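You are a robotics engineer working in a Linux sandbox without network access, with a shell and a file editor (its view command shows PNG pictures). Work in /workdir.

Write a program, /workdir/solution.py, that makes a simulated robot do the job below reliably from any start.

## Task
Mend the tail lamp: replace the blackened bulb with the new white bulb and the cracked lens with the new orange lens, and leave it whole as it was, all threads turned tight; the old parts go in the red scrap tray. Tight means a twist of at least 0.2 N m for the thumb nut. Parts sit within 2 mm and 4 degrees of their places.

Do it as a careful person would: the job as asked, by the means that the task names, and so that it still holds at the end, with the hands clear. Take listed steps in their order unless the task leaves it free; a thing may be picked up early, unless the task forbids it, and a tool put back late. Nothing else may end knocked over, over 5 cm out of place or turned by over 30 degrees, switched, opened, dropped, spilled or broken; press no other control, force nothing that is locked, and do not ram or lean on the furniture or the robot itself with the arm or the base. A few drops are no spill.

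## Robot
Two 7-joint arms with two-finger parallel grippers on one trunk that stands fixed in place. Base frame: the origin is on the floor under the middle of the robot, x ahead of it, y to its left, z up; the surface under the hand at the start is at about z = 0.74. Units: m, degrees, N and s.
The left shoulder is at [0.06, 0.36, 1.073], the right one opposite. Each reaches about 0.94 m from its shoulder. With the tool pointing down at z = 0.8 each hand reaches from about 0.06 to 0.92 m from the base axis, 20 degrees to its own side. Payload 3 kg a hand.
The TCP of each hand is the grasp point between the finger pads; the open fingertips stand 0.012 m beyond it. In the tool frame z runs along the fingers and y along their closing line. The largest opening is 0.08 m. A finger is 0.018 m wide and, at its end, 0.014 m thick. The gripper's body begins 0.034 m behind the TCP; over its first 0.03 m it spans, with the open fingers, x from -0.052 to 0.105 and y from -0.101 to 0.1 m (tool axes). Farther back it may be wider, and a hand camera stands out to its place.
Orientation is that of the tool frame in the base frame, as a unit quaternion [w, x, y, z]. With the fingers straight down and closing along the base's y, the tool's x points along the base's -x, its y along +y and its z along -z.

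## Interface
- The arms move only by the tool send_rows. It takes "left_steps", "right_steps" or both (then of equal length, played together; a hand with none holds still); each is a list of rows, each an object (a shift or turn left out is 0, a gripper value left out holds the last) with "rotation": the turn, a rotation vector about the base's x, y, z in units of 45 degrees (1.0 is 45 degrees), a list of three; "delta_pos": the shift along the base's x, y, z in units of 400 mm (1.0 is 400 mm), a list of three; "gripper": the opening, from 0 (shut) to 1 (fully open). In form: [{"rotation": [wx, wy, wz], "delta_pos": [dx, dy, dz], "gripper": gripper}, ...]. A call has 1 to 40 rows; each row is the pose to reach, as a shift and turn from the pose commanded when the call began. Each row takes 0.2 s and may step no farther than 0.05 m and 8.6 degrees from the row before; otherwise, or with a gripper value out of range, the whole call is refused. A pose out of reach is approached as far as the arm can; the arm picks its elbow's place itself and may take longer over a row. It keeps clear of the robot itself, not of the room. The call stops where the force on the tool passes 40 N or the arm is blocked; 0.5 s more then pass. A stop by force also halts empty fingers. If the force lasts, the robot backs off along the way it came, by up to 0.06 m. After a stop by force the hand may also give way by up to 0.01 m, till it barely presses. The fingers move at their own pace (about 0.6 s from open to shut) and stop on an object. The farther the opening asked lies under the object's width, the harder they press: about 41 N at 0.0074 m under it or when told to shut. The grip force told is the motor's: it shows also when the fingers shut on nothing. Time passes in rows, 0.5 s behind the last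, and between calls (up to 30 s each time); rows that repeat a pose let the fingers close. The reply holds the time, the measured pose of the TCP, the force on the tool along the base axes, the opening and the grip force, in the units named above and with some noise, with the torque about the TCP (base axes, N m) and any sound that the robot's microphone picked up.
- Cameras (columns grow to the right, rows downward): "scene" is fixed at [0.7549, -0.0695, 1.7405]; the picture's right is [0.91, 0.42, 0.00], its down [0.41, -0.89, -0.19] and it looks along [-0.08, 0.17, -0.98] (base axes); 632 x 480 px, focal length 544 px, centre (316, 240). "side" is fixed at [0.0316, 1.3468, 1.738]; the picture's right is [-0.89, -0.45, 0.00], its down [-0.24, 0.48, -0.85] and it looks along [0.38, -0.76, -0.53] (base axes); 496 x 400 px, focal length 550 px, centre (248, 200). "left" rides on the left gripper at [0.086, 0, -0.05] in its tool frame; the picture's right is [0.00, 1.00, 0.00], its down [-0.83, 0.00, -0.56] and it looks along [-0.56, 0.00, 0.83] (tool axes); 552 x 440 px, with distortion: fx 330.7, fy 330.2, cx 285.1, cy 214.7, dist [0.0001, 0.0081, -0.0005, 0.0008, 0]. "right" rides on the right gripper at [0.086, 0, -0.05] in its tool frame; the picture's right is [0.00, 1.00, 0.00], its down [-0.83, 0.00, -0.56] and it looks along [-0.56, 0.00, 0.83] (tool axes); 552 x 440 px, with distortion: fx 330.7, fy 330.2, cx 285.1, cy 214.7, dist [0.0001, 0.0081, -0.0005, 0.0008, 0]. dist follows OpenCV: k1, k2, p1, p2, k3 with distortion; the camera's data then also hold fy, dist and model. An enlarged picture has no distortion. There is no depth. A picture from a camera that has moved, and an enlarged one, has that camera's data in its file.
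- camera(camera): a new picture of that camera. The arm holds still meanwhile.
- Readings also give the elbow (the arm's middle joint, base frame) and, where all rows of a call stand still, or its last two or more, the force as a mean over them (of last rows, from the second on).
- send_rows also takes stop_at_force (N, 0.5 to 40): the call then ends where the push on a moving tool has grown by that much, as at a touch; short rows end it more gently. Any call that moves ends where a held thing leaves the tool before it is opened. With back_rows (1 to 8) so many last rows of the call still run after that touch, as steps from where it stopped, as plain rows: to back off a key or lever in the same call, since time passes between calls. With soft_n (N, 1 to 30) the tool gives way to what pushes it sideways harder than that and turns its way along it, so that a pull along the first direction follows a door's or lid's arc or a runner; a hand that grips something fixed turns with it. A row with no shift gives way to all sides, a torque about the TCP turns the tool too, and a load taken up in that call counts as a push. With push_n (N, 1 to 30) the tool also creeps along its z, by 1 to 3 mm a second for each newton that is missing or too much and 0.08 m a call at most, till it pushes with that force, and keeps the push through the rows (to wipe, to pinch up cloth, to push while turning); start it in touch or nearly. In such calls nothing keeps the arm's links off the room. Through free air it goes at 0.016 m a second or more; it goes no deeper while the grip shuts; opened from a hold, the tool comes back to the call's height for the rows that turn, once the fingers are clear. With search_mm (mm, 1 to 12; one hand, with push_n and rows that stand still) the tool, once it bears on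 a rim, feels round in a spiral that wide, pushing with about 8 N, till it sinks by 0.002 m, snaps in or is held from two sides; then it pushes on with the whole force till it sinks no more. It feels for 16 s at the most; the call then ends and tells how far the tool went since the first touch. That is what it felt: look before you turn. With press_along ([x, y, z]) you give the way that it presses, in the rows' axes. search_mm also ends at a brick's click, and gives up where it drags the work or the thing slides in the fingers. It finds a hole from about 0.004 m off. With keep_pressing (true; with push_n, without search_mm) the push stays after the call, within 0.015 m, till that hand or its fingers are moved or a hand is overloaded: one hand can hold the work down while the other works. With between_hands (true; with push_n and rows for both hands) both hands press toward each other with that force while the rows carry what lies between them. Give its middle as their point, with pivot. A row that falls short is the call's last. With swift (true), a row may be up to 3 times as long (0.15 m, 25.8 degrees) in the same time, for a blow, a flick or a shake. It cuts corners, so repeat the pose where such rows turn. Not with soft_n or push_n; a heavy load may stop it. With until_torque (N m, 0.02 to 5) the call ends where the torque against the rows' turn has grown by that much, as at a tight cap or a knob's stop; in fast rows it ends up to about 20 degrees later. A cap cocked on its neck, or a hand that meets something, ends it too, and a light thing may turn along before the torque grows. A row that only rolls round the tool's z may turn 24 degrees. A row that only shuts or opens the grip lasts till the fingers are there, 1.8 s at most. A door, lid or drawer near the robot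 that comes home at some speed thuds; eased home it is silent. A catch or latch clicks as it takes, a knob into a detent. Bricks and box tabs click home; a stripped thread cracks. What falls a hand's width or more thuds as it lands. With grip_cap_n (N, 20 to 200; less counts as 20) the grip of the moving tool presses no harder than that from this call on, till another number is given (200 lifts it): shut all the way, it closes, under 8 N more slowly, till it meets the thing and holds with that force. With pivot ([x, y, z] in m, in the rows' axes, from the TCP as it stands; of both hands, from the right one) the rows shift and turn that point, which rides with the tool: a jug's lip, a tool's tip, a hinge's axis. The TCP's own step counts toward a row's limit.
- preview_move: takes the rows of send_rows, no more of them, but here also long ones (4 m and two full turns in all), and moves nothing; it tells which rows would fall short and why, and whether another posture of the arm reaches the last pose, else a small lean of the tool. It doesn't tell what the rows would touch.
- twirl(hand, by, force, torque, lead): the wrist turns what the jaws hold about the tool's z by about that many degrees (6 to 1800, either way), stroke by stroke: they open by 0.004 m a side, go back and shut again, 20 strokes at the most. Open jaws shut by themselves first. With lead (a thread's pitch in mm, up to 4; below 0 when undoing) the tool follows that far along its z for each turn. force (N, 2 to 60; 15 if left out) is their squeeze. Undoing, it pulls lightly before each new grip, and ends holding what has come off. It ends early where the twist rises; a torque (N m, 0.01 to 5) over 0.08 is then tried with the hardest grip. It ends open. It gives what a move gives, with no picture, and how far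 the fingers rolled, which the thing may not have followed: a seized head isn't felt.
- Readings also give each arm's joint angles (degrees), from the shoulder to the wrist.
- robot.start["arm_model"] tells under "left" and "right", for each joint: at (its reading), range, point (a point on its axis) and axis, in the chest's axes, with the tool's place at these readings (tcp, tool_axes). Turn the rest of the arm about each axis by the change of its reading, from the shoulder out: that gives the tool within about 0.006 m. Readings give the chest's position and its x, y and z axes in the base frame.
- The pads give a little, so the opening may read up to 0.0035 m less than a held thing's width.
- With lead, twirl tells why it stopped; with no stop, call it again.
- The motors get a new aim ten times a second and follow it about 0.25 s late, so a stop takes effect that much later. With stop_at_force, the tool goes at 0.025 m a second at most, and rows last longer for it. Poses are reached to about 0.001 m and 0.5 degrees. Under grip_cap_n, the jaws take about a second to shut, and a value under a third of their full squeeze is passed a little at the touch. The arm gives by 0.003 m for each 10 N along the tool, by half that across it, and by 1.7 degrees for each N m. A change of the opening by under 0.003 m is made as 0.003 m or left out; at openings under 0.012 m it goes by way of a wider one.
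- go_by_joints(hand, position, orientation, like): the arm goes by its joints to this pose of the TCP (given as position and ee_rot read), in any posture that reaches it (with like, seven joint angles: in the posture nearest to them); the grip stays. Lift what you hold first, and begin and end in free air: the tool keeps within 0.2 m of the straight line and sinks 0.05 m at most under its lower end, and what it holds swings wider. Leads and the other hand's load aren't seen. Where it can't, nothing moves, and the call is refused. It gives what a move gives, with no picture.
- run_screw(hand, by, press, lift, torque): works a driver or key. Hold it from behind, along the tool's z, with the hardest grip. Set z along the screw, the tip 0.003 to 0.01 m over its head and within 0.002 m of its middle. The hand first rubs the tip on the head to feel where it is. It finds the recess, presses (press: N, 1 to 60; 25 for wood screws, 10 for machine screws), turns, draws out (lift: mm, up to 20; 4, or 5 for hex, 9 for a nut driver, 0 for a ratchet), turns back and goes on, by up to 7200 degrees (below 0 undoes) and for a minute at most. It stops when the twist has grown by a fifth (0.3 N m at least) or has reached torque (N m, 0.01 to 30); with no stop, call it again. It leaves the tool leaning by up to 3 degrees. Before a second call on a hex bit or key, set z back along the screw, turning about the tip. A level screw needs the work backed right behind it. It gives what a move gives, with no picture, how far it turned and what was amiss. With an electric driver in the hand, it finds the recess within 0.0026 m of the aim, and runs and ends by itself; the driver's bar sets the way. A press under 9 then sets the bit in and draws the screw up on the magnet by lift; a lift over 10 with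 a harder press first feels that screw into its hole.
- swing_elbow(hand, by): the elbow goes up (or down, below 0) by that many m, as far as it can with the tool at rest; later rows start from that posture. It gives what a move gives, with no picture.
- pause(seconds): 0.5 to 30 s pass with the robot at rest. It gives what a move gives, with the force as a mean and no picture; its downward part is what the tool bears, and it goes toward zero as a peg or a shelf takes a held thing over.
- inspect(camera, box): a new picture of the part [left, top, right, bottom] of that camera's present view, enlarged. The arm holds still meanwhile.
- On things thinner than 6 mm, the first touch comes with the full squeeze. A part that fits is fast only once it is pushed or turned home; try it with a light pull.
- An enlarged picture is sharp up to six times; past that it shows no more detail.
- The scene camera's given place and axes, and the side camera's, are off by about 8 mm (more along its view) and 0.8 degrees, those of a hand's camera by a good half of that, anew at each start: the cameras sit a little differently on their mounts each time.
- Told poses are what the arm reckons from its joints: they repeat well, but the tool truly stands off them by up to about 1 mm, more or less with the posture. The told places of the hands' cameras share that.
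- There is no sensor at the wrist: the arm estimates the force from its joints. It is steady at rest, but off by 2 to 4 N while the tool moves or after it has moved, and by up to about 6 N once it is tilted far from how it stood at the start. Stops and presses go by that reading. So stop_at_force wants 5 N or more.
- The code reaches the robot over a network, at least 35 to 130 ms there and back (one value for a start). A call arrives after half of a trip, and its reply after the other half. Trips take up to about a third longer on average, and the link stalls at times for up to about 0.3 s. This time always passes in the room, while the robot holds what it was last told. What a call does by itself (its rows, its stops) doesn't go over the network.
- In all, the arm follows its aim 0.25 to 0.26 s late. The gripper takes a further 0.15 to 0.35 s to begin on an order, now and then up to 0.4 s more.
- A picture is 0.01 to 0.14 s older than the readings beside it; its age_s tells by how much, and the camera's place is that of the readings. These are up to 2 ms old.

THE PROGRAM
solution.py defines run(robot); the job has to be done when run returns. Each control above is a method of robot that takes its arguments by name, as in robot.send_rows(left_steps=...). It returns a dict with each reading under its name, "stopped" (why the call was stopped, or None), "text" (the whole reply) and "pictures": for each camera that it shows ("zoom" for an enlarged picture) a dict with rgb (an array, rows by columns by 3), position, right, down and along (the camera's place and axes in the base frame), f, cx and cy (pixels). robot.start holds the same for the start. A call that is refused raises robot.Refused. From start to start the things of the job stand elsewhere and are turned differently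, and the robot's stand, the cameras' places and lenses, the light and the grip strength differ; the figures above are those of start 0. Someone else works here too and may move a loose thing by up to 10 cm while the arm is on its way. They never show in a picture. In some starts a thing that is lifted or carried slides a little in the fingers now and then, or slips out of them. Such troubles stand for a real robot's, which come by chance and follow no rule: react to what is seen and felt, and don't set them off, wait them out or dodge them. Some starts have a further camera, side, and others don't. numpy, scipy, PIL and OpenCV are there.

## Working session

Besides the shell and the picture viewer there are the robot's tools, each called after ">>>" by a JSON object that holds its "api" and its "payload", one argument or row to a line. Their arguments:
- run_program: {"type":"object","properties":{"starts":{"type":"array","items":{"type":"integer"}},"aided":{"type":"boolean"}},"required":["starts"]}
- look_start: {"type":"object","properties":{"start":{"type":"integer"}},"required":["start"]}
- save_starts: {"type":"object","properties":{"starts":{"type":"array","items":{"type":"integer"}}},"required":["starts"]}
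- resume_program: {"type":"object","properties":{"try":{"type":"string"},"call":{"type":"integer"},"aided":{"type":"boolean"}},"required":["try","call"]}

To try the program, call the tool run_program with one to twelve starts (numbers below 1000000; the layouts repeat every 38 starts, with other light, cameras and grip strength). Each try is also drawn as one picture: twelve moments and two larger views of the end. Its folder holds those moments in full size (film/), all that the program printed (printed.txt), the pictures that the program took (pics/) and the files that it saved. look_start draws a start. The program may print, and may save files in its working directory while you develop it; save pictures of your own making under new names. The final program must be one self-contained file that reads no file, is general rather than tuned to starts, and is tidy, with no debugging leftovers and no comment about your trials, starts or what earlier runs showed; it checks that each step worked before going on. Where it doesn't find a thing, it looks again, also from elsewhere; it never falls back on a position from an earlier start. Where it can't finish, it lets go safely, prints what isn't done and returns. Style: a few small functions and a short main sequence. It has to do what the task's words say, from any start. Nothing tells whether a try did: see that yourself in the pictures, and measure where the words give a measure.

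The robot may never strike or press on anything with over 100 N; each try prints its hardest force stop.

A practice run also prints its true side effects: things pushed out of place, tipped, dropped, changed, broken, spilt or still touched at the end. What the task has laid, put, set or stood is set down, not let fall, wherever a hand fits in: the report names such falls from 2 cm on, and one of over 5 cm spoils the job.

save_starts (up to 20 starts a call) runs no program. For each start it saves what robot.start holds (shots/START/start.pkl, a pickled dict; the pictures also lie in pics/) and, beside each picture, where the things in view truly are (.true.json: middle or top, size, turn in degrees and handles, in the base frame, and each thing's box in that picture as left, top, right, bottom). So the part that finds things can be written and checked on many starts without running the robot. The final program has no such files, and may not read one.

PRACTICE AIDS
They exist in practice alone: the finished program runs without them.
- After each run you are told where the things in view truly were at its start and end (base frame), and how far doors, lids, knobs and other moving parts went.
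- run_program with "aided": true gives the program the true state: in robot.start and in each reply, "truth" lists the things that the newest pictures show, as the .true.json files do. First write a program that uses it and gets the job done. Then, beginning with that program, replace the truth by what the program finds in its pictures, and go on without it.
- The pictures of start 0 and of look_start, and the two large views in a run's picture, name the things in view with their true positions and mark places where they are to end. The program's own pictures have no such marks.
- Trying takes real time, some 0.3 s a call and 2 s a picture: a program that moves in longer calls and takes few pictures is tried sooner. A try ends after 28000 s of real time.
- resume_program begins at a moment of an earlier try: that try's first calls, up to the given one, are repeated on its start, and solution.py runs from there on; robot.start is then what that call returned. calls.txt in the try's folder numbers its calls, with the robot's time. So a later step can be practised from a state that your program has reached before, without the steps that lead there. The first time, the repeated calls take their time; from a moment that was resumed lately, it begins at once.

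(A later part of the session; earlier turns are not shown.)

View /workdir/tmp/m.png

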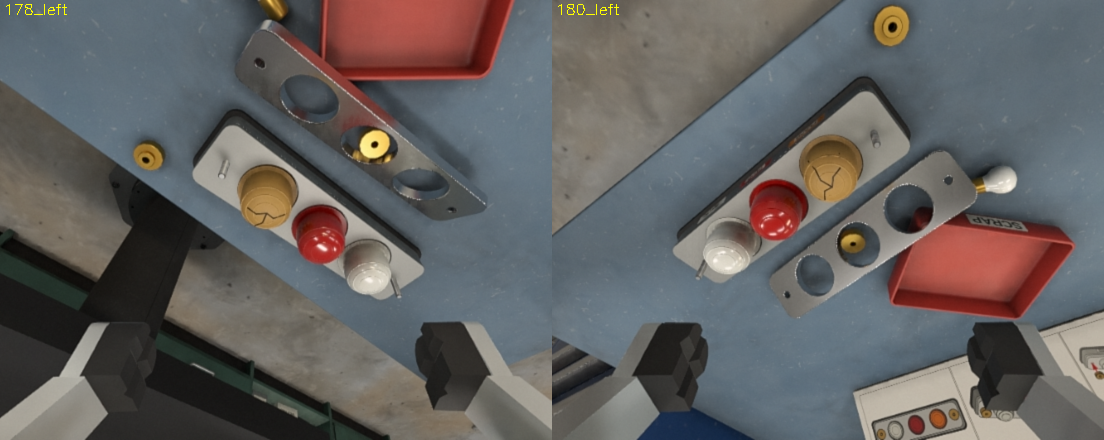

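```bash
cd /workdir && cat mk.sh && wc -l dev/p*.py && cat dev/p4.py
```

```text
#!/bin/sh
cd /workdir; cat dev/p1.py dev/p2.py dev/p3.py dev/p4.py dev/p5.py $* > solution.py && python3 -c "import ast;ast.parse(open('solution.py').read())" && wc -l solution.py
  185 dev/p1.py
  144 dev/p2.py
  378 dev/p3.py
  563 dev/p4.py
  327 dev/p5.py
 1597 total


# ---------------------------------------------------------------- the bench

SURVEY = {"left": [(0.58, 0.45, -20), (0.68, 0.33, -10), (0.56, 0.12, -22)],
          "right": [(0.62, -0.08, -10), (0.58, -0.35, -20)]}
LOW = 0.045
TIP_FROM = 25.0
# Holds on the bezel, by its sides or by a web between its holes:
# place along it, angle to it, width, opening, and whether the tool stays upright.
BEZEL_HOLDS = [*product((0.0, -0.05, 0.05), (0, 180), [0.0565], [0.075], (False, True)),
               *product((-0.031, 0.031), (-90, 90), [0.016], [0.044], [False])]


def hold_at(part, x, upright):
    """The TCP's place and the tool's tilt for a hold on the fallen bezel; upright, it goes down to the lower edge."""
    if not upright:
        return placed([x, 0, part.grip], part.pose), np.r_[part.pose[4:], 0]
    sides = placed(grid([x], [-part.width / 2, part.width / 2], [0.0]), part.pose)
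    return at(sides.mean(0), sides[:, 2].min() + part.grip), np.zeros(3)


def ranked(yaws, lean, costs):
    """Stances with their costs, the first yaw being the best."""
    return {(yaw, lean): costs + 0.01 * rank for rank, yaw in enumerate(yaws)}


class Bench:
    """What is known of the things on the table, and how the hands find, take and lay them."""

    def __init__(self, robot):
        readings = dict(robot.start)
        self.hands = self.left, self.right = Hand(robot, "left", readings), Hand(robot, "right", readings)
        self.left.other, self.right.other = self.right, self.left
        self.room, self.reserved, self.rounds, self.tried = Room(), False, 0, []
        self.lamp = self.lamp_home = self.work_place = self.sought = None
        self.tray = Part("scrap tray", [TRAY])
        self.nuts = [Part("thumb nut", NUTS, 0.0242, 0.0145, (x, 0, BEZEL_TOP), "lamp") for x in (-STUD, STUD)]
        self.bezel = Part("bezel", [BEZEL], 0.0565, 0.0138, (0, 0, FACE), "lamp")
        self.old_lens = Part("cracked lens", OLD_LENS, 0.0438, 0.025, (SOCKET, 0, LENS_SEAT), "lamp")
        self.new_lens = Part("new lens", NEW_LENS, 0.0438, 0.025, (SOCKET, 0, LENS_SEAT))
        self.old_bulb = Part("blackened bulb", bulb_shapes("dark", 0.66), 0.024, 0.006, (SOCKET, 0, 0.037), "lamp")
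        self.new_bulb = Part("new bulb", bulb_shapes("pale", 0.52), 0.024, 0.006, (SOCKET, 0, 0.037))
        self.parts = [*self.nuts, self.bezel, self.old_lens, self.new_lens, self.old_bulb, self.new_bulb]
        self.old_parts, self.bulbs = (self.old_lens, self.old_bulb), (self.old_bulb, self.new_bulb)

    def nearer_hand(self, point):
        return self.right if apart(point, self.right.shoulder) < apart(point, self.left.shoulder) + 0.05 else self.left

    def user(self, part):
        return self.nearer_hand(self.tray.pose) if part in self.old_parts else self.left

    def on_lamp(self, x, y=0.0, z=0.0):
        return placed(np.array([x, y, z]), self.lamp)

    def seat_of(self, part):
        return pose_at(self.on_lamp(*part.seat), self.lamp[3])

    def lamp_solids(self):
        """The lamp as it should look now, its round parts first."""
        closed = self.bezel.place == "lamp"
        dome = [(0.023, BEZEL_TOP) if closed else (0.022, FACE)] + [(r, z + LENS_SEAT) for r, z in LENS_DOME]
        lenses = [0, -SOCKET] + [SOCKET] * ("lamp" in (self.old_lens.place, self.new_lens.place))
        solids = [(lathe(dome, x), 3) for x in lenses]
        for nut in self.nuts:
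            stud = lathe([(0.0028, BEZEL_TOP if closed else FACE), (0.0028, 0.052)], nut.seat[0])
            solids.append((NUT_HEAD + nut.seat if nut.place == "lamp" else stud, 3))
        if closed:
            solids.append((BEZEL.solids[0][0] + FACE * UP, 1))
        else:
            solids += [(ring(0.0268, FACE, x), 1) for x in LENSES]
            if len(lenses) == 2 and "lamp" in (self.old_bulb.place, self.new_bulb.place):
                solids.append((GLOBE + self.new_bulb.seat, 3))
        return solids + [(slab(0.248, 0.064, 0.01, FACE), 0)]

    def heights(self, *ignored):
        """The height of everything on the table but the ignored things, grown by a margin."""
        room = self.room
        things = [(part, part.outline(), part.shape.points[:, 2].max() + part.shape.rest)
                  for part in [self.tray, *self.parts] if part.pose is not None and part.place in ("table", "tray")]
        things += [] if self.lamp is None else [("lamp", placed(LAMP_FOOT, self.lamp), LENS_TOP)]
        known = np.any([room.under(points, 0.012) for _, points, _ in things], 0) if things else np.False_
        heights = np.maximum(LOW * (~room.bare & ~known & (room.inland > 0.005)), room.leaflet(known))
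        for thing, points, height in things:
            if thing not in ignored:
                heights[room.under(points)] = max(height, 0.02)
                if thing is self.tray:
                    heights[room.under(placed(frame(0.14, 0.1, 0), thing.pose))] = 0.0
        return ndimage.maximum_filter(heights, 3)

    def relief(self):
        """The heights of the lamp's face, lenses and studs."""
        return np.max([self.room.under(placed(points, self.lamp), 0.008) * points[:, 2].max()
                       for points, _ in self.lamp_solids()], 0)

    # ------------------------------------------------------------ getting about

    def travel(self, hand, point, yaw, lean=0.0, opening=None):
        """Goes to a pose or just above it, rising only as far as what lies on the way demands."""
        hand.other.retire()
        if hand.askew > 70 and hand.load is None:
            hand.retire()
        points = np.vstack([hand_points(max(hand.opening, opening or 0)), *hand.load_solids(1.0)])
        heights = np.maximum(ndimage.maximum_filter(self.heights(), 5), LOW - 0.008)
        way = hand.way(point, yaw, lean, 0.03)
        lifts = [self.room.depths(heights, attitude(*row[3:]).apply(points) + row[:3]).max() + 0.011 for row in way]
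        high = way + np.outer(ndimage.maximum_filter1d(np.maximum(lifts, 0), 3), [0, 0, 1, 0, 0])
        hand.follow(subdivided(np.vstack([way[0], high]), 0.045), opening)

    def cramp(self, hand, tcps, stance, points, heights):
        """How ill a stance suits each of these places: by misses, reach, what it would hit and what is near."""
        body = tcps[:, None] + attitude(*stance).apply(points)
        misses = sum(abs(wrap(stance[0] - yaw)) < 25 for yaw in hand.missed)
        return (0.3 * (misses + hand.strain(tcps, *stance)) + 20 * self.room.overlap(heights, body)
                + 0.15 * np.tanh(4 * self.room.overlap(ndimage.maximum_filter(heights, 9), body)))

    def plan(self, hand, spots, stances, opening, heights):
        """Of these spots and stances, with their costs, the pair that is in reach and leaves the hand most room."""
        points = np.vstack([hand_points(opening), *(solid[::3] for solid in hand.load_solids(1.0))])
        choices = [(spots + hand.over_spot(attitude(*stance)), stance, cost) for stance, cost in stances.items()]
        totals = np.array([cost + self.cramp(hand, tcps, stance, points, heights) for tcps, stance, cost in choices])
        if not (totals < 4).any():
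            raise Trouble(f"the {hand.name} hand finds no room or doesn't reach")
        choice, spot = np.unravel_index(totals.argmin(), totals.shape)
        return choices[choice][0][spot], *choices[choice][1]

    # ------------------------------------------------------------ looking

    def look(self, hand):
        view = View(hand, hand.picture())
        self.room.note([view])
        return view

    def look_round(self):
        """Pictures of the whole table, each time from other places."""
        views, aside = [], 0.05 * bool(self.rounds) * unit(137 * self.rounds)
        self.rounds += 1
        for hand in self.hands:
            for x, y, lean in SURVEY[hand.name]:
                self.travel(hand, aside + [x, y, 1.12], 0.0, lean, 0.08)
                views.append(self.look(hand))
        return views

    def look_down(self, hand, point, yaw, height=0.92):
        self.travel(hand, hand.within_reach(at(point[:3] - 0.055 * unit(yaw), height)), yaw, opening=0.08)
        return self.look(hand)

    def find_lamp(self, views, near=None):
        """Takes the lamp's pose from the picture that it matches best."""
        roughs = [(view, find([view], LAMP, near, 0.16)) for view in views]
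        fits = [fit([view], self.lamp_solids(), rough, [0.008, 0.008, 0, 4, 0, 0])
                for view, rough in roughs if rough is not None]
        pose, _, matched = max(fits, key=lambda result: result[2], default=(None, None, 0.0))
        if matched < 0.42:
            raise Trouble("the lamp isn't to be seen")
        self.lamp = pose

    def track(self, view):
        """Refines the lamp's pose; tells whether it was where it had been."""
        pose, _, matched = fit([view], self.lamp_solids(), self.lamp, [0.003, 0.003, 0, 1.5, 0, 0])
        found = matched > (0.45 if in_place(pose, self.lamp, 0.0015, 0.7) else 0.55)
        if found:
            self.lamp = pose
        return found

    def see_lamp(self, hand):
        for wide in (False, True, True):
            view = self.look_down(hand, self.lamp, hand.along(self.lamp))
            if self.track(view):
                return view
            try:
                self.find_lamp(*((self.look_round(), None) if wide else ([view], self.lamp)))
            except Trouble:
                continue
        raise Trouble("the lamp doesn't look as it should")

    def calibrate(self, hand, others):
        """Finds how the hand's camera truly sits, from four sides of the lamp."""
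        point = hand.within_reach(at(self.lamp, 0.92), 0.74)
        point[0] = min(point[0], 0.74)
        views = []
        for angle in (80, 0, -82, -164):
            self.travel(hand, point, hand.bearing(point) + angle * hand.side, opening=0.08)
            views.append(View(hand, hand.picture()))
        sightings = [pose for view in views if (pose := find([view], LAMP, self.lamp, 0.04)) is not None]
        pose = pose_at(np.mean(sightings or [self.lamp], 0), self.lamp[3])
        solids, mount_slack = self.lamp_solids(), [0.004] * 3 + [0.5] * 3
        pose, hand.mount, _ = fit(views, solids[:5], pose, [0.008, 0.008, 0, 3, 0, 0], mount_slack,
                                  (24, 20, 16, 12, 8, 5, 3))
        pose, hand.mount, matched = fit(views + [view for view in others if view.hand is hand], solids, pose,
                                        [0.005, 0.005, 0, 3, 0, 0], mount_slack)
        if matched < 0.65:
            hand.mount = np.zeros(6)
            raise Trouble(f"the {hand.name} camera's pictures don't agree")
        self.lamp = pose
        return views

    def measure(self, views, part, near=None, radius=0.13):
        """Looks for the part on the table, and notes its pose if it is there."""
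        best, pose, shape = 0.0, None, None
        taken = [other.pose for other in self.parts
                 if other is not part and other.place == "table" and other.pose is not None]
        for candidate in part.shapes:
            rough = find(views, candidate, near, radius, taken=taken)
            if rough is not None:
                fine, matched = best_fit(views, candidate, rough)
                if matched > max(best + 0.03, candidate.sure):
                    best, pose, shape = matched, fine, candidate
        if pose is None:
            return False
        if shape.period == 180 and part.pose is not None:
            pose[3] = either_way(pose[3], part.pose[3])
        part.pose, part.shape, part.place = pose, shape, "table"
        return True

    def look_near(self, hand, part):
        """Looks for a part round the place where it was last; returns the picture that shows it, or None."""
        for angle in (0, -80 * hand.side):
            view = self.look_down(hand, part.pose, hand.bearing(part.pose) + angle, 0.95)
            if self.measure([view], part, part.pose, 0.02) or self.measure([view], part, part.pose, 0.2):
                return view
        return None

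    def locate(self, hand, part):
        """Finds a part on the table: near its last place, or else from all over and then from close by."""
        if part.pose is not None and (view := self.look_near(hand, part)):
            return view
        before = part.place, part.pose, part.shape
        for far_view in self.look_round():
            if self.measure([far_view], part) and (view := self.look_near(self.nearer_hand(part.pose), part)):
                return view
        part.place, part.pose, part.shape = before
        raise Trouble(f"the {part.name} isn't to be seen")

    def in_tray(self, part):
        """Looks into the tray for a part, and notes where it lies there."""
        view, (colour, marks) = self.locate(self.nearer_hand(self.tray.pose), self.tray), part.shape.round_marks[0]
        inside = grid(0.003 * np.arange(-22, 23), 0.003 * np.arange(-15, 16), [TRAY_FLOOR + min(part.shape.rest, 0.02)])
        spots = placed(inside, self.tray.pose)
        shares = share([view], colour, spots[:, None] + marks)
        if shares.max() > 0.38:
            part.place, part.pose = "tray", pose_at(spots[shares > 0.9 * shares.max()].mean(0))
        return shares.max() > 0.38

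    def search_lamp(self, part):
        """Looks from two sides for a round part that has fallen on the lamp; returns the best match and its pose."""
        hand, shape, lowest, best = self.left, part.shapes[0], self.seat_of(part)[2], (0.0, None)
        filled = [other.seat[0] for other in (*self.nuts, self.old_lens, self.new_lens) if other.place == "lamp"]
        face = grid(0.008 * np.arange(-15, 16), 0.008 * np.arange(-3, 4), part.seat[2] + 0.01 * np.arange(3))
        spots = placed(away_from(face, [(x, 0) for x in (0, -SOCKET, *filled)], 0.024), self.lamp)
        spots, (colour, marks) = spots[apart(spots.T, part.pose) < 0.11], shape.round_marks[0]
        if not len(spots):
            return best
        views = [self.look_down(hand, spots.mean(0), hand.along(self.lamp) + angle, 0.9) for angle in (-50, 50)]
        for spot in spots[share(views, colour, spots[:, None] + marks) > 0.4]:
            pose, _, matched = fit(views, shape.solids, pose_at(spot, self.lamp[3]), [0.004, 0.004, 0.004, 0, 3, 3])
            score = matched * share(views, colour, placed(marks, pose)) * (pose[2] > lowest - 0.005)
            if score > best[0]:
                best = score, np.r_[at(pose, max(pose[2], lowest)), pose[3:]]
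        if best[0] and part in self.bulbs:
            colour, marks = part.shapes[1].turning_marks[0]
            best[1][3] = max(self.lamp[3] + np.arange(0, 360, 10),
                             key=lambda yaw: share(views, colour, placed(marks, pose_at(best[1], yaw))))
< truncated lines 273-300 >
...ace == "astray":
            return True
        view, before, shape = self.look(hand), part.pose, part.shape
        if part.place == "lamp":
            if not self.track(view):
                self.see_lamp(hand)
            part.pose = self.seat_of(part)
        elif not (self.measure([view], part, before, 0.015) or self.measure([view], part, before)):
            self.locate(hand, part)
            return False
        return part.shape is shape and in_place(part.pose, before, 0.006, 12 if shape.period else 360)

    # ------------------------------------------------------------ taking and laying

    def grips(self, hand, part):
        """The stances in which a part may be gripped, with their costs; what has tipped over isn't gripped askew."""
        outward, directed = hand.bearing(part.pose) + 180, part.shape.period
        if part.place in ("lamp", "astray"):
            widest = 0 if part.place == "lamp" else 30 if part in self.bulbs else 90
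            angles = range(-widest, widest + 1, 15)
            return {(hand.along(part.pose) + angle, 0.0): 0.001 * abs(angle) for angle in angles}
        if part is self.bezel:
            as_before = part.pose[3] + hand.along(self.lamp) - self.lamp[3]
            return {(as_before, 0.0): 0.0, (as_before + 180, 0.0): 0.6}
        ahead = part.pose[3] if directed else hand.along(self.lamp)
        stances = {(ahead + angle, TIP_FROM): -0.4 for angle in range(0, 1 if directed else 360, 30) if part.lying}
        for angle in range(-180, 180, 10):
            askew, aside = abs(wrap(2 * angle)) / 2, wrap(ahead + angle - outward) * hand.side
            unsafe = 30 < askew < 80 if part in self.bulbs else askew > 15
            cost = 0.002 * askew + 2 * unsafe if directed else 0.0006 * abs(angle)
            for lean in (0, 15, 26, 36, 45, 54) if -25 < aside < 65 else (0,):
                stances[ahead + angle, -lean] = cost + 0.1 * (lean > 0) + 0.004 * lean
        return stances

    def reach_for(self, hand, part, stances=None, above=0.0):
        """Brings the open fingers round a part, following it if it has been moved; returns the stance."""
        if part.place == "lamp":
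            part.pose = self.seat_of(part)
        opening, self.sought = min(0.078, part.width + 0.018), part
        for close_look in (True, True, True, False):
            heights = self.heights(part, "lamp" if part.place in ("lamp", "astray") else None)
            if part.place == "astray":
                heights = np.maximum(heights, self.relief())
            spots, choices = part.pose[None, :3] + (part.grip + above) * UP, stances or self.grips(hand, part)
            point, yaw, lean = self.plan(hand, spots, choices, opening, heights)
            if part.lying and part in self.bulbs and abs(np.sin(np.radians(yaw - part.pose[3]))) > 0.6:
                opening = 0.075
                point, yaw, lean = self.plan(hand, spots, choices, opening, heights)
            self.travel(hand, point + 0.05 * UP, yaw, lean * (lean != TIP_FROM), opening)
            turned = yaw - part.pose[3]
            if (not close_look or self.observe(hand, part)) and apart(hand.pos, point) < 0.01:
                point = part.pose[:3] + (part.grip + above) * UP
                yaw = part.pose[3] + turned if part.shape.period else yaw
                self.lower(hand, point, yaw, lean, part.name)
                return yaw, lean
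        raise Trouble(f"the hand doesn't get over the {part.name}")

    @staticmethod
    def lower(hand, point, yaw, lean, name):
        hand.missed.append(yaw)
        hand.settle(at(point, hand.pos[2]), yaw, lean)
        if hand.go(point + 0.002 * UP, yaw, lean, step=0.01, stop_at_force=8):
            raise Trouble(f"the hand met something on its way to the {name}")
        if np.linalg.norm(hand.pos - point) > 0.006:
            raise Trouble(f"the hand doesn't reach the {name}")
        hand.go(point, yaw, lean)
        hand.missed.clear()

    def pick(self, hand, part):
        stance, place = self.reach_for(hand, part), part.place
        spare = 0.022 if part in self.bulbs else 0.01 if part.lying else 0.003
        hand.take(part, stance, 200 if part is self.bezel else 28, spare)
        start = hand.pos
        if place != "table" and (hand.shift(0.02 * UP, 0.004, stop_at_force=12)["stopped"] or hand.push < -8.5):
            hand.shift(start - hand.pos, 0.004)
            hand.load, part.place = None, place
            raise Trouble(f"the {part.name} doesn't come off")
        hand.shift(0.025 * UP)

    def set_down(self, hand, spots, stances, heights):
        part = hand.load
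        point, yaw, lean = self.plan(hand, spots, stances, min(0.08, hand.opening + 0.016), heights)
        self.travel(hand, point + 0.02 * UP, yaw, lean)
        touched = hand.go(point + 0.008 * UP, yaw, lean, step=0.01, stop_at_force=6)
        if not touched and not hand.stands_at(point + 0.008 * UP, yaw, lean):
            hand.missed.append(yaw)
            raise Trouble(f"the hand doesn't reach the place for the {part.name}")
        if hand.feel_for(point[2], 0.004, 0.012) > 0.014:
            self.room.bare &= ~self.room.under(point[None], 0.04)
            raise Trouble(f"something is in the way of the {part.name}")
        part.pose = pose_at(at(hand.pos + hand.rot.apply(hand.hang), spots[0, 2] + part.shape.rest),
                            part.pose[3] + yaw - hand.load_stance[0])
        part.place = "table"
        hand.missed.clear()
        hand.let_go()
        hand.back_off()

    def park(self, hand):
        """Lays the load on a free spot near by; what has tipped over is stood up, or else laid so that it can be."""
        part, (held_yaw, lean) = hand.load, hand.load_stance
        heights = np.maximum(self.heights(), LOW * self.reserved)
        spots, costs = self.free_spots(hand, heights, part.lying or part is self.new_bulb)
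        if self.user(part) is not hand:
            costs += 3 * np.maximum(apart(spots.T, hand.other.shoulder) - 0.64, 0)
        yaws = (held_yaw if lean else hand.along(self.lamp)) + np.array([0, 25, -25, 50, -50, 80])
        stances, tipping = ranked(yaws, lean, costs), part.lying and lean == TIP_FROM
        if tipping:
            stances = {(yaw, TIP_FROM - min(part.shape.tilt, 80)):
                       costs + 0.0004 * abs(yaw) + 0.015 * np.maximum(abs(hand.twist(spots, yaw)) - 105, 0)
                       for yaw in hand.side * np.arange(-15, -200, -30)}
        elif part.lying:
            stances = {(held_yaw + angle, lean): costs + 0.0006 * abs(angle) + self.cramp(
                hand, spots + 0.015 * UP, (part.pose[3] + angle, TIP_FROM), hand_points(0.06), heights)
                for angle in range(-180, 180, 30)}
        elif part is self.bezel:
            heights = np.maximum(heights, 0.02 * (self.room.inland < 0.01))
            if hand.load_width < part.width:
                stances = {(yaw + 90, 0.0): costs + self.cramp(hand, spots + part.grip * UP, (yaw, 0.0),
                                                               hand_points(0.075), heights) for yaw in yaws}
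        self.set_down(hand, spots, stances, heights)
        if tipping:
            part.shape, part.pose[2] = part.shapes[0], TABLE + part.shapes[0].rest

    def free_spots(self, hand, heights, rolls):
        """Bare spots in easy reach, and their costs; what may roll wants more room round it and to the table's edge."""
        room = self.room
        reach = np.linalg.norm((room.cells - hand.shoulder)[..., :2], axis=2)
        costs = (0.5 * np.linalg.norm((room.cells - hand.pos)[..., :2], axis=2) + np.maximum(reach - 0.64, 0)
                 + 3 * np.maximum(0.11 * rolls - room.CELL * ndimage.distance_transform_edt(heights == 0), 0)
                 + 4 * np.maximum(0.08 + 0.05 * rolls - room.inland, 0))
        inside = (ndimage.minimum_filter(room.bare, 11) & (reach > 0.36) & (reach < 0.73))[::3, ::3]
        return room.cells[::3, ::3][inside], costs[::3, ::3][inside]

    def hand_over(self, part):
        """What lies too far off for the hand that needs it is laid nearer by the other hand."""
        hand = self.user(part)
        if part.place == "table" and apart(part.pose, hand.shoulder) > max(0.72, apart(part.pose, hand.other.shoulder)):
            self.pick(hand.other, part)
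            self.park(hand.other)

    def fetch(self, part):
        """Takes a part upright in the left hand; what lies far off or tipped over is first set down well."""
        self.hand_over(part)
        for _ in range(5):
            try:
                self.pick(self.left, part)
            except Trouble:
                if part is self.bezel and part.place == "table":
                    part.lose(part.pose)
                raise
            if not part.lying and self.left.load_stance[1] == 0:
                return
            self.park(self.left)
        raise Trouble(f"the {part.name} can't be taken upright")

    def offer(self, part, entry):
        """Lowers a part toward its seat till it touches; returns where the TCP stands once it is seated."""
        hand = self.left
        self.see_lamp(hand)
        self.fetch(part)
        yaw = hand.along(self.lamp)
        aside = 0.08 * (part is self.bezel) * unit(yaw - 90)
        self.travel(hand, self.on_lamp(*part.seat) + aside - attitude(yaw).apply(hand.hang) + 0.03 * UP, yaw)
        picture, lamp = hand.picture(), self.lamp
        skew = hand.check_hold(picture)
        if not self.track(View(hand, picture)):
            raise Trouble("the lamp has been moved")
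        if aside.any() and in_place(self.lamp, lamp, 0.004, 2):
            self.lamp = lamp
        yaw = hand.along(self.lamp) - skew
        point = self.on_lamp(*part.seat) - attitude(yaw).apply(hand.hang)
        self.travel(hand, point + 0.03 * UP, yaw)
        hand.settle(at(point, hand.pos[2]), yaw)
        if not hand.go(point + (entry + 0.005) * UP, yaw, step=0.01, stop_at_force=6):
            hand.settle(point + (entry + 0.005) * UP, yaw)
            hand.touch_down(entry + 0.009)
        return point

    def feel_in(self, part, entry):
        """Offers a round part, and feels for its way in if it bears on a rim; returns how far over its seat it is."""
        hand, point = self.left, self.offer(part, entry)
        if hand.pos[2] - point[2] > entry - 0.0035:
            hand.send([(np.zeros(3), np.zeros(3), None)] * 3, push_n=8, search_mm=4)
        return hand.pos[2] - point[2]

    def release(self, part):
        part.place, part.shape = "lamp", part.shapes[0]
        self.left.let_go()
        self.left.back_off()

    def feel_seated(self, part):
        """Touches the top of a part in the lamp, to be sure that it is there and all the way down."""
        hand, seat = self.left, self.seat_of(part)
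        top = at(seat, placed(part.shape.points, seat)[:, 2].max() + FINGERTIP)
        hand.grip(0.0, grip_cap_n=20)
        hand.settle(at(top, hand.pos[2]), hand.along(self.lamp))
        hand.go(top + 0.016 * UP, hand.along(self.lamp))
        over = hand.feel_for(top[2], 0.0022)
        hand.shift(0.03 * UP)
        if over < -0.005:
            part.lose(seat)
        if not -0.005 < over < 0.0022:
            raise Trouble(f"the {part.name} doesn't sit in its place")

    def free_hands(self):
        """A load is laid down, anything else is let go."""
        for hand in reversed(self.hands):
            if hand.load is None:
                hand.let_go()
            if hand.pos[2] < 0.87:
                hand.back_off()
        for hand in self.hands:
            if hand.load:
                self.park(hand)

    def best_hold(self, hand, part):
        """The hold on the fallen bezel that leaves the hand most room and has been tried least."""
        heights, costs = np.maximum(self.heights(part, "lamp"), self.relief()), {}
        for hold in BEZEL_HOLDS:
            x, angle, _, opening, upright = hold
            (point, tilt), yaw = hold_at(part, x, upright), part.pose[3] + angle
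            points = (attitude(yaw).inv() * turn(0, tilt) * attitude(yaw)).apply(hand_points(opening))
            costs[hold] = (abs(x) + upright * (0.06 + (np.hypot(*part.pose[4:]) > 25))
                           + self.cramp(hand, point[None], (yaw, 0.0), points, heights)[0])
        self.tried.append(min(costs, key=lambda hold: np.tanh(costs[hold]) + 0.7 * self.tried.count(hold)))
        return self.tried[-1]

    def pick_askew(self, hand, part):
        """Takes the fallen bezel as it lies, and turns it level as it rises."""
        x, angle, width, opening, upright = self.best_hold(hand, part)
        (point, tilt), yaw = hold_at(part, x, upright), part.pose[3] + angle
        over = point + turn(0, tilt).apply(0.05 * UP)
        self.travel(hand, over, yaw, opening=opening)
        hand.settle(over, yaw)
        hand.shift(over - hand.pos, spin=tilt)
        if hand.shift(point - hand.pos, 0.01, stop_at_force=8)["stopped"] and hand.pos[2] > point[2] + 0.003:
            raise Trouble(f"the hand met something on its way to the {part.name}")
        hand.clasp(part.name, width, 200)
        for rise, spin in ((part.outline()[:, 2].max() - point[2] + 0.01, -tilt), (0.025, np.zeros(3))):
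            if hand.shift(rise * UP, 0.003, spin=spin, stop_at_force=12)["stopped"]:
                raise Trouble(f"the {part.name} doesn't come off")
        part.pose = pose_at(hand.pos - turn(part.pose[3]).apply([x, 0, part.grip]), part.pose[3])
        hand.carry(part, (yaw, 0.0), width)
        self.tried.clear()

    def lay_aside(self, part):
        hand = self.left if apart(part.pose, self.left.shoulder) < 0.78 else self.right
        (self.pick_askew if part is self.bezel and part.place == "astray" else self.pick)(hand, part)
        self.park(hand)

    def retrieve(self, part):
        """Looks for a fallen part on the lamp, in the tray and on the table; what lies badly is laid well."""
        part.lose(part.pose)
        search, least, sure = (self.search_askew, 0.62, 0.62) if part is self.bezel else (self.search_lamp, 0.36, 0.45)
        score, pose = search(part)
        if score < sure:
            if part in self.old_parts and apart(part.pose, self.tray.pose) < 0.15 and self.in_tray(part):
                return
            with suppress(Trouble):
                self.locate(self.nearer_hand(part.pose), part)
                return
        if score < least:
            raise Trouble(f"the {part.name} has fallen and isn't to be seen")
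        part.place, part.pose, part.shape = "astray", pose, part.shapes[0]
        on_its_stud = part in self.nuts and apart(pose, self.seat_of(part)) < 0.005
        if not on_its_stud and part not in self.old_parts:
            self.lay_aside(part)

    def recover(self):
        self.free_hands()
        for part in self.parts:
            if part.place in ("lost", "astray"):
                self.retrieve(part)
```

```bash
cd /workdir && cat dev/p5.py
```

```text
# ---------------------------------------------------------------- the steps

STROKE, STROKE_LEAD, THREAD = 80.0, 0.00022, 0.006
LAMP_GRIP = 0.0315


def survey(bench):
    views = bench.look_round()
    bench.find_lamp(views)
    for hand in reversed(bench.hands):
        views += bench.calibrate(hand, views)
    bench.room.note(views, afresh=True)
    for hand, part in ((bench.right, bench.tray), (bench.left, bench.new_lens), (bench.left, bench.new_bulb)):
        if not any(bench.measure([view for view in views if view.hand is own], part) for own in (hand, hand.other)):
            bench.locate(hand, part)


def best_slide(bench, heights, drawback):
    """The pose to which the lamp is best slid: by a short, free way, and with the least drawback there."""
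    room, lamp = bench.room, bench.lamp
    heights = np.maximum(heights, LOW * (room.inland < 0.01)) * ~room.under(placed(LAMP_FOOT, lamp), 0.008)
    roomy, shifts = ndimage.maximum_filter(heights, 7), grid(0.015 * np.arange(-18, 9), 0.015 * np.arange(-16, 17), [0])
    best, goal = 3.0, None
    for yaw in [lamp[3], *range(-114, -65, 8)]:
        turned, centres = wrap(yaw - lamp[3]), lamp[:3] + shifts
        moved = np.linalg.norm(shifts, axis=1) + 0.001 * abs(turned)
        costs = moved + 0.03 * (moved > 0) + drawback(centres, yaw)
        for stage in np.linspace(0.125, 1, 8):
            foot = lamp[:3] + stage * shifts[:, None] + turn(lamp[3] + stage * turned).apply(LAMP_FOOT)
            costs += 20 * room.overlap(heights, foot)
        costs += 0.3 * room.overlap(roomy, foot) * (moved > 0)
        if costs.min() < best:
            best, goal = costs.min(), pose_at(centres[costs.argmin()], yaw)
    if goal is None:
        raise Trouble("there is no room to work on the lamp")
    return goal


def work_pose(bench):
    """The nearest pose of the lamp at which both hands can work on it, once loose parts are out of its way."""
    heights = bench.heights("lamp", *bench.parts)
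    to_leaflet = ndimage.distance_transform_edt(heights < 0.06) * bench.room.CELL

    def drawback(centres, yaw):
        costs = 0.5 * bench.right.strain(centres + SOCKET * unit(yaw) + 0.05 * UP, yaw + 180)
        for nuts in (centres + x * unit(yaw) + 0.05 * UP for x in (-STUD, STUD)):
            costs += bench.left.strain(nuts, yaw) + 10 * np.maximum(0.135 - to_leaflet[bench.room.index(nuts)], 0)
        return costs + 2 * (abs(wrap(yaw + 90)) > 27)

    return best_slide(bench, heights, drawback)


def slide_lamp(bench, goal):
    """Takes the lamp by its sides and slides it over the table."""
    hand, offsets = bench.left, np.array([0.0, -0.03, 0.03, -0.06, 0.06, -0.085])
    bench.lamp_home = bench.lamp.copy() if bench.lamp_home is None else bench.lamp_home
    bench.see_lamp(hand)
    yaw, grips = hand.along(bench.lamp), grid(offsets, [0.0], [LAMP_GRIP])
    end_yaw, heights = yaw + wrap(goal[3] - bench.lamp[3]), bench.heights("lamp")
    at_end = placed(grips, goal)[:, None] + attitude(end_yaw).apply(hand_points(0.08))
    costs = abs(offsets) + 0.3 * hand.strain(placed(grips, goal), end_yaw) + 10 * bench.room.overlap(heights, at_end)
    point, _, _ = bench.plan(hand, placed(grips, bench.lamp), {(yaw, 0.0): costs}, 0.08, heights)
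    grip = turn(-bench.lamp[3]).apply(point - bench.lamp[:3])
    bench.travel(hand, point + 0.06 * UP, yaw, opening=0.08)
    if not bench.track(bench.look(hand)):
        raise Trouble("the lamp has been moved")
    bench.lower(hand, placed(grip, bench.lamp), hand.along(bench.lamp), 0.0, "lamp")
    hand.clasp("lamp", 0.064, 200, 0.005)
    hand.go(placed(grip, goal), end_yaw, step=0.005, stop_at_force=18)
    lamp_yaw = goal[3] + hand.stance[0] - end_yaw
    bench.lamp = pose_at(at(hand.pos - turn(lamp_yaw).apply(grip), TABLE), lamp_yaw)
    hand.let_go()
    hand.back_off(0.06)
    bench.see_lamp(hand)
    if not in_place(bench.lamp, goal):
        raise Trouble("the lamp didn't slide all the way")


def swept(bench, goal, margin):
    return bench.room.under(np.vstack([placed(LAMP_FOOT, pose) for pose in (bench.lamp, goal)]), margin)


def draw_lamp_near(bench):
    goal = work_pose(bench)
    if not in_place(bench.lamp, goal):
        bench.reserved = swept(bench, goal, 0.025)
        for part in bench.parts:
            if part.place == "table" and bench.reserved[bench.room.index(part.outline())].any():
                bench.lay_aside(part)
        slide_lamp(bench, goal)
    bench.reserved, bench.work_place = False, bench.lamp.copy()


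def make_room(bench, part, gap):
    """Slides the lamp aside from a part that lies within this gap of it, and lays the part farther off."""
    def gaps(centres, yaw):
        offsets = turn(-yaw).apply(part.outline()[::4]) - turn(-yaw).apply(centres)[:, None]
        return (abs(offsets) - LAMP_FOOT.max(0))[..., :2].max(2).min(1)

    def drawback(centres, yaw):
        return 10 * np.maximum(gap + 0.03 - gaps(centres, yaw), 0) + bench.left.strain(centres + LAMP_GRIP * UP, yaw)

    if part is not None and part.place == "table" and gaps(bench.lamp[None, :3], bench.lamp[3]) < gap:
        goal = best_slide(bench, bench.heights("lamp"), drawback)
        bench.reserved = swept(bench, goal, 0.045)
        slide_lamp(bench, goal)
        bench.lay_aside(part)
        draw_lamp_near(bench)


def strokes(hand, count, way, shut=0.021):
    """Turns a nut by short strokes, which keep the fingers off the lens beside it; way 1 undoes it."""
    rows = []
    for done in range(count):
        before, after = (way * STROKE_LEAD * k * UP for k in (done, done + 1))
        turns = [way * angle * UP for angle in np.linspace(0, STROKE, 5)]
        rows += [(before, turns[0], shut)] + [(after, spin, shut) for spin in turns[1:]]
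        rows += [(after, spin, 0.032) for spin in reversed(turns)]
    hand.send(rows, grip_cap_n=200)


def uncatch(hand, point, yaw):
    """A nut that has caught on the very start of its thread comes off only after a turn in."""
    hand.settle(point, yaw + STROKE / 2)
    strokes(hand, 4, -1)
    hand.settle(point - 4 * STROKE_LEAD * UP, yaw - STROKE / 2)
    for _ in range(2):
        strokes(hand, 4, 1)


def unscrew(bench, nut):
    hand, place = bench.left, nut.place
    if place not in ("lamp", "astray"):
        return
    bench.see_lamp(hand)
    yaw, _ = bench.reach_for(hand, nut, {(hand.along(bench.lamp), 0.0): 0.0})
    nut.pose[2] = TABLE + BEZEL_TOP + THREAD
    point = nut.pose[:3] + nut.grip * UP
    hand.grip(0.032)
    if place == "lamp":
        hand.settle(point - THREAD * UP, yaw - STROKE / 2)
        for shut in [0.017] + [0.021] * 7:
            strokes(hand, 4, 1, shut)
    for again in range(6):
        if again or place == "astray":
            uncatch(hand, point, yaw)
        hand.settle(point, yaw)
        hand.take(nut, (yaw, 0.0))
        if hand.lifts_freely(0.004, 0.02):
            return bench.park(hand)
        nut.place, hand.load = place, None
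        hand.go(point, yaw)
        hand.grip(0.032)
    raise Trouble("the thumb nut doesn't come off")


def take_off_bezel(bench):
    if bench.bezel.place == "lamp":
        bench.see_lamp(bench.left)
        bench.pick(bench.left, bench.bezel)
        bench.park(bench.left)


def scrap(bench, part):
    tray, hand = bench.tray, bench.user(part)
    if part.place == "tray":
        return
    bench.locate(hand, tray)
    if part.place == "lamp":
        bench.see_lamp(hand)
    bench.hand_over(part)
    bench.pick(hand, part)
    offsets = grid(np.linspace(-0.045, 0.045, 13), np.linspace(-0.024, 0.024, 7), [TRAY_FLOOR])
    costs = abs(abs(offsets[:, 0]) - 0.035)
    stances = {(hand.bearing(tray.pose), lean): costs + 0.03 + 0.001 * lean for lean in (10, 18)}
    stances.update(ranked(tray.pose[3] + np.array([0, 180, 90, -90]), hand.load_stance[1], costs))
    bench.set_down(hand, placed(offsets, tray.pose), stances, bench.heights())
    if not bench.in_tray(part):
        part.lose(part.pose)
        raise Trouble(f"the {part.name} isn't in the tray")


def loosen_bulb(bench):
    """The left hand pulls the old bulb out of its catch while the right hand holds the lamp down."""
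    left, right, bulb = bench.left, bench.right, bench.old_bulb
    if left.askew > 30:
        left.retire()
    view = bench.see_lamp(left)
    if share([view], "dark", placed(disc(0.009, 0.0) + bulb.seat, bench.lamp)) < 0.2:
        raise Trouble("the bulb under the cracked lens isn't the blackened one")
    yaw, lean = bench.reach_for(left, bulb, {(bench.lamp[3], 22.0): 0.0}, above=0.002)
    left.clasp(bulb.name, bulb.width, 35)
    start = left.pos
    right.go(bench.on_lamp(0.14, 0, 0.17), yaw + 180, 22, opening=0.0, grip_cap_n=30)
    right.go(bench.on_lamp(0.003, 0, LENS_TOP + 0.026), yaw + 180, 22, step=0.02, stop_at_force=10)
    if abs(right.feel_for(TABLE + LENS_TOP + 0.0145, 0.004)) > 0.004:
        raise Trouble("the right hand doesn't rest on the lamp")
    right.press(24, 0.003)
    before = left.push
    for _ in range(8):
        heard = left.shift(0.002 * UP, hold=1).get("heard")
        free = bool(heard) or (left.pos[2] > start[2] + 0.005 and left.push > before - 4)
        if free:
            break
    left.go(start + 0.003 * free * UP, yaw, lean)
    left.let_go()
    right.shift(0.025 * UP, 0.008)
    right.go(bench.on_lamp(0.14, 0, 0.17), yaw + 180, 22)
    left.back_off()
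    if not free:
        raise Trouble("the blackened bulb doesn't come out")


def fit_bulb(bench):
    hand, bulb = bench.left, bench.new_bulb
    hand.heard = ""
    point, yaw = bench.offer(bulb, 0.016), hand.along(bench.lamp)
    for k in range(9):
        if hand.pos[2] > point[2] + 0.009:
            hand.go(at(hand.pos, point[2] + 0.02), yaw)
            hand.settle(point + (0.0014 + 0.00012 * k) * unit(yaw + 180 + 137 * k) + 0.02 * UP, yaw)
            hand.touch_down(0.024)
    if hand.pos[2] > point[2] + 0.009:
        raise Trouble("the new bulb doesn't find its socket")
    hand.shift(hand.press(32, 0.0015) * 0.0004 * UP)
    if "snap" not in hand.heard:
        raise Trouble("the new bulb doesn't snap home")
    bench.release(bulb)


def fit_lens(bench):
    if bench.feel_in(bench.new_lens, 0.006) > 0.0025:
        raise Trouble("the new lens doesn't go into its seat")
    bench.release(bench.new_lens)
    bench.feel_seated(bench.new_lens)


def fit_bezel(bench):
    hand, point = bench.left, bench.offer(bench.bezel, 0.024)
    for _ in range(3):
        if hand.pos[2] > point[2] + 0.0025:
            hand.wriggle(hand.along(bench.lamp))
            hand.touch_down(hand.pos[2] - point[2] + 0.004)
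    if hand.pos[2] > point[2] + 0.0025:
        raise Trouble("the bezel doesn't go down over the studs")
    bench.release(bench.bezel)


def tighten(hand, point, yaw):
    """One slow stroke with the hardest grip; tells whether the twist rose at once."""
    hand.settle(point, yaw + STROKE / 2)
    hand.clasp("thumb nut", 0.0242, 200)
    rows = [(np.zeros(3), -angle * UP, None) for angle in np.linspace(5, STROKE, 16)]
    stopped = hand.send(rows, until_torque=0.36)["stopped"]
    turned = wrap(yaw + STROKE / 2 - hand.stance[0])
    hand.grip(0.032)
    return "torque" in (stopped or "") and turned < 30


def screw_on(bench, nut):
    hand = bench.left
    unscrew(bench, nut)
    if bench.feel_in(nut, 0.014) > THREAD + 0.003:
        raise Trouble("the thumb nut doesn't find its stud")
    nut.place, hand.load = "lamp", None
    point, yaw = at(hand.pos, TABLE + BEZEL_TOP + nut.grip), hand.along(bench.lamp)
    hand.grip(0.032)
    hand.settle(point + THREAD * UP, yaw + STROKE / 2)
    for _ in range(6):
        strokes(hand, 4, -1)
    tight = any(tighten(hand, point, yaw) and tighten(hand, point, yaw) for _ in range(16))
    hand.settle(point, yaw)
    hand.back_off()
    bench.feel_seated(nut)
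    if not tight:
        raise Trouble("the thumb nut doesn't get tight")


def put_lamp_back(bench):
    bench.work_place, home = None, bench.lamp_home
    if home is not None and not (swept(bench, home, 0.0) & bench.room.under(bench.tray.outline())).any():
        slide_lamp(bench, home)


def clear_hands(bench):
    bench.free_hands()
    for hand in bench.hands:
        hand.retire()


def attempt(bench, task, step, *arguments):
    """Does a step, starting it afresh after trouble; tells whether it got done."""
    for again in range(7):
        try:
            if step is not clear_hands:
                if again:
                    bench.recover()
                    make_room(bench, bench.sought, 0.012 * again)
                if bench.work_place is not None and not in_place(bench.lamp, bench.work_place, 0.03, 12):
                    draw_lamp_near(bench)
            step(bench, *arguments)
            return True
        except Exception as trouble:
            print(f"Trying to {task}: {trouble}")
    return False


def run(robot):
    bench = Bench(robot)
    steps = [("find the things", survey),
             ("bring the lamp within reach", draw_lamp_near),
             *(("undo a thumb nut", unscrew, nut) for nut in bench.nuts),
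             ("take off the bezel", take_off_bezel),
             ("scrap the cracked lens", scrap, bench.old_lens),
             ("loosen the blackened bulb", loosen_bulb),
             ("scrap the blackened bulb", scrap, bench.old_bulb),
             ("fit the new bulb", fit_bulb),
             ("fit the new lens", fit_lens),
             ("put the bezel back", fit_bezel),
             *(("screw a thumb nut tight", screw_on, nut) for nut in bench.nuts),
             ("put the lamp back", put_lamp_back)]
    while steps and attempt(bench, *steps[0]):
        steps.pop(0)
    attempt(bench, "clear the hands", clear_hands)
    print("Not done: " + "; ".join(step[0] for step in steps) if steps else "The tail lamp is mended.")
```

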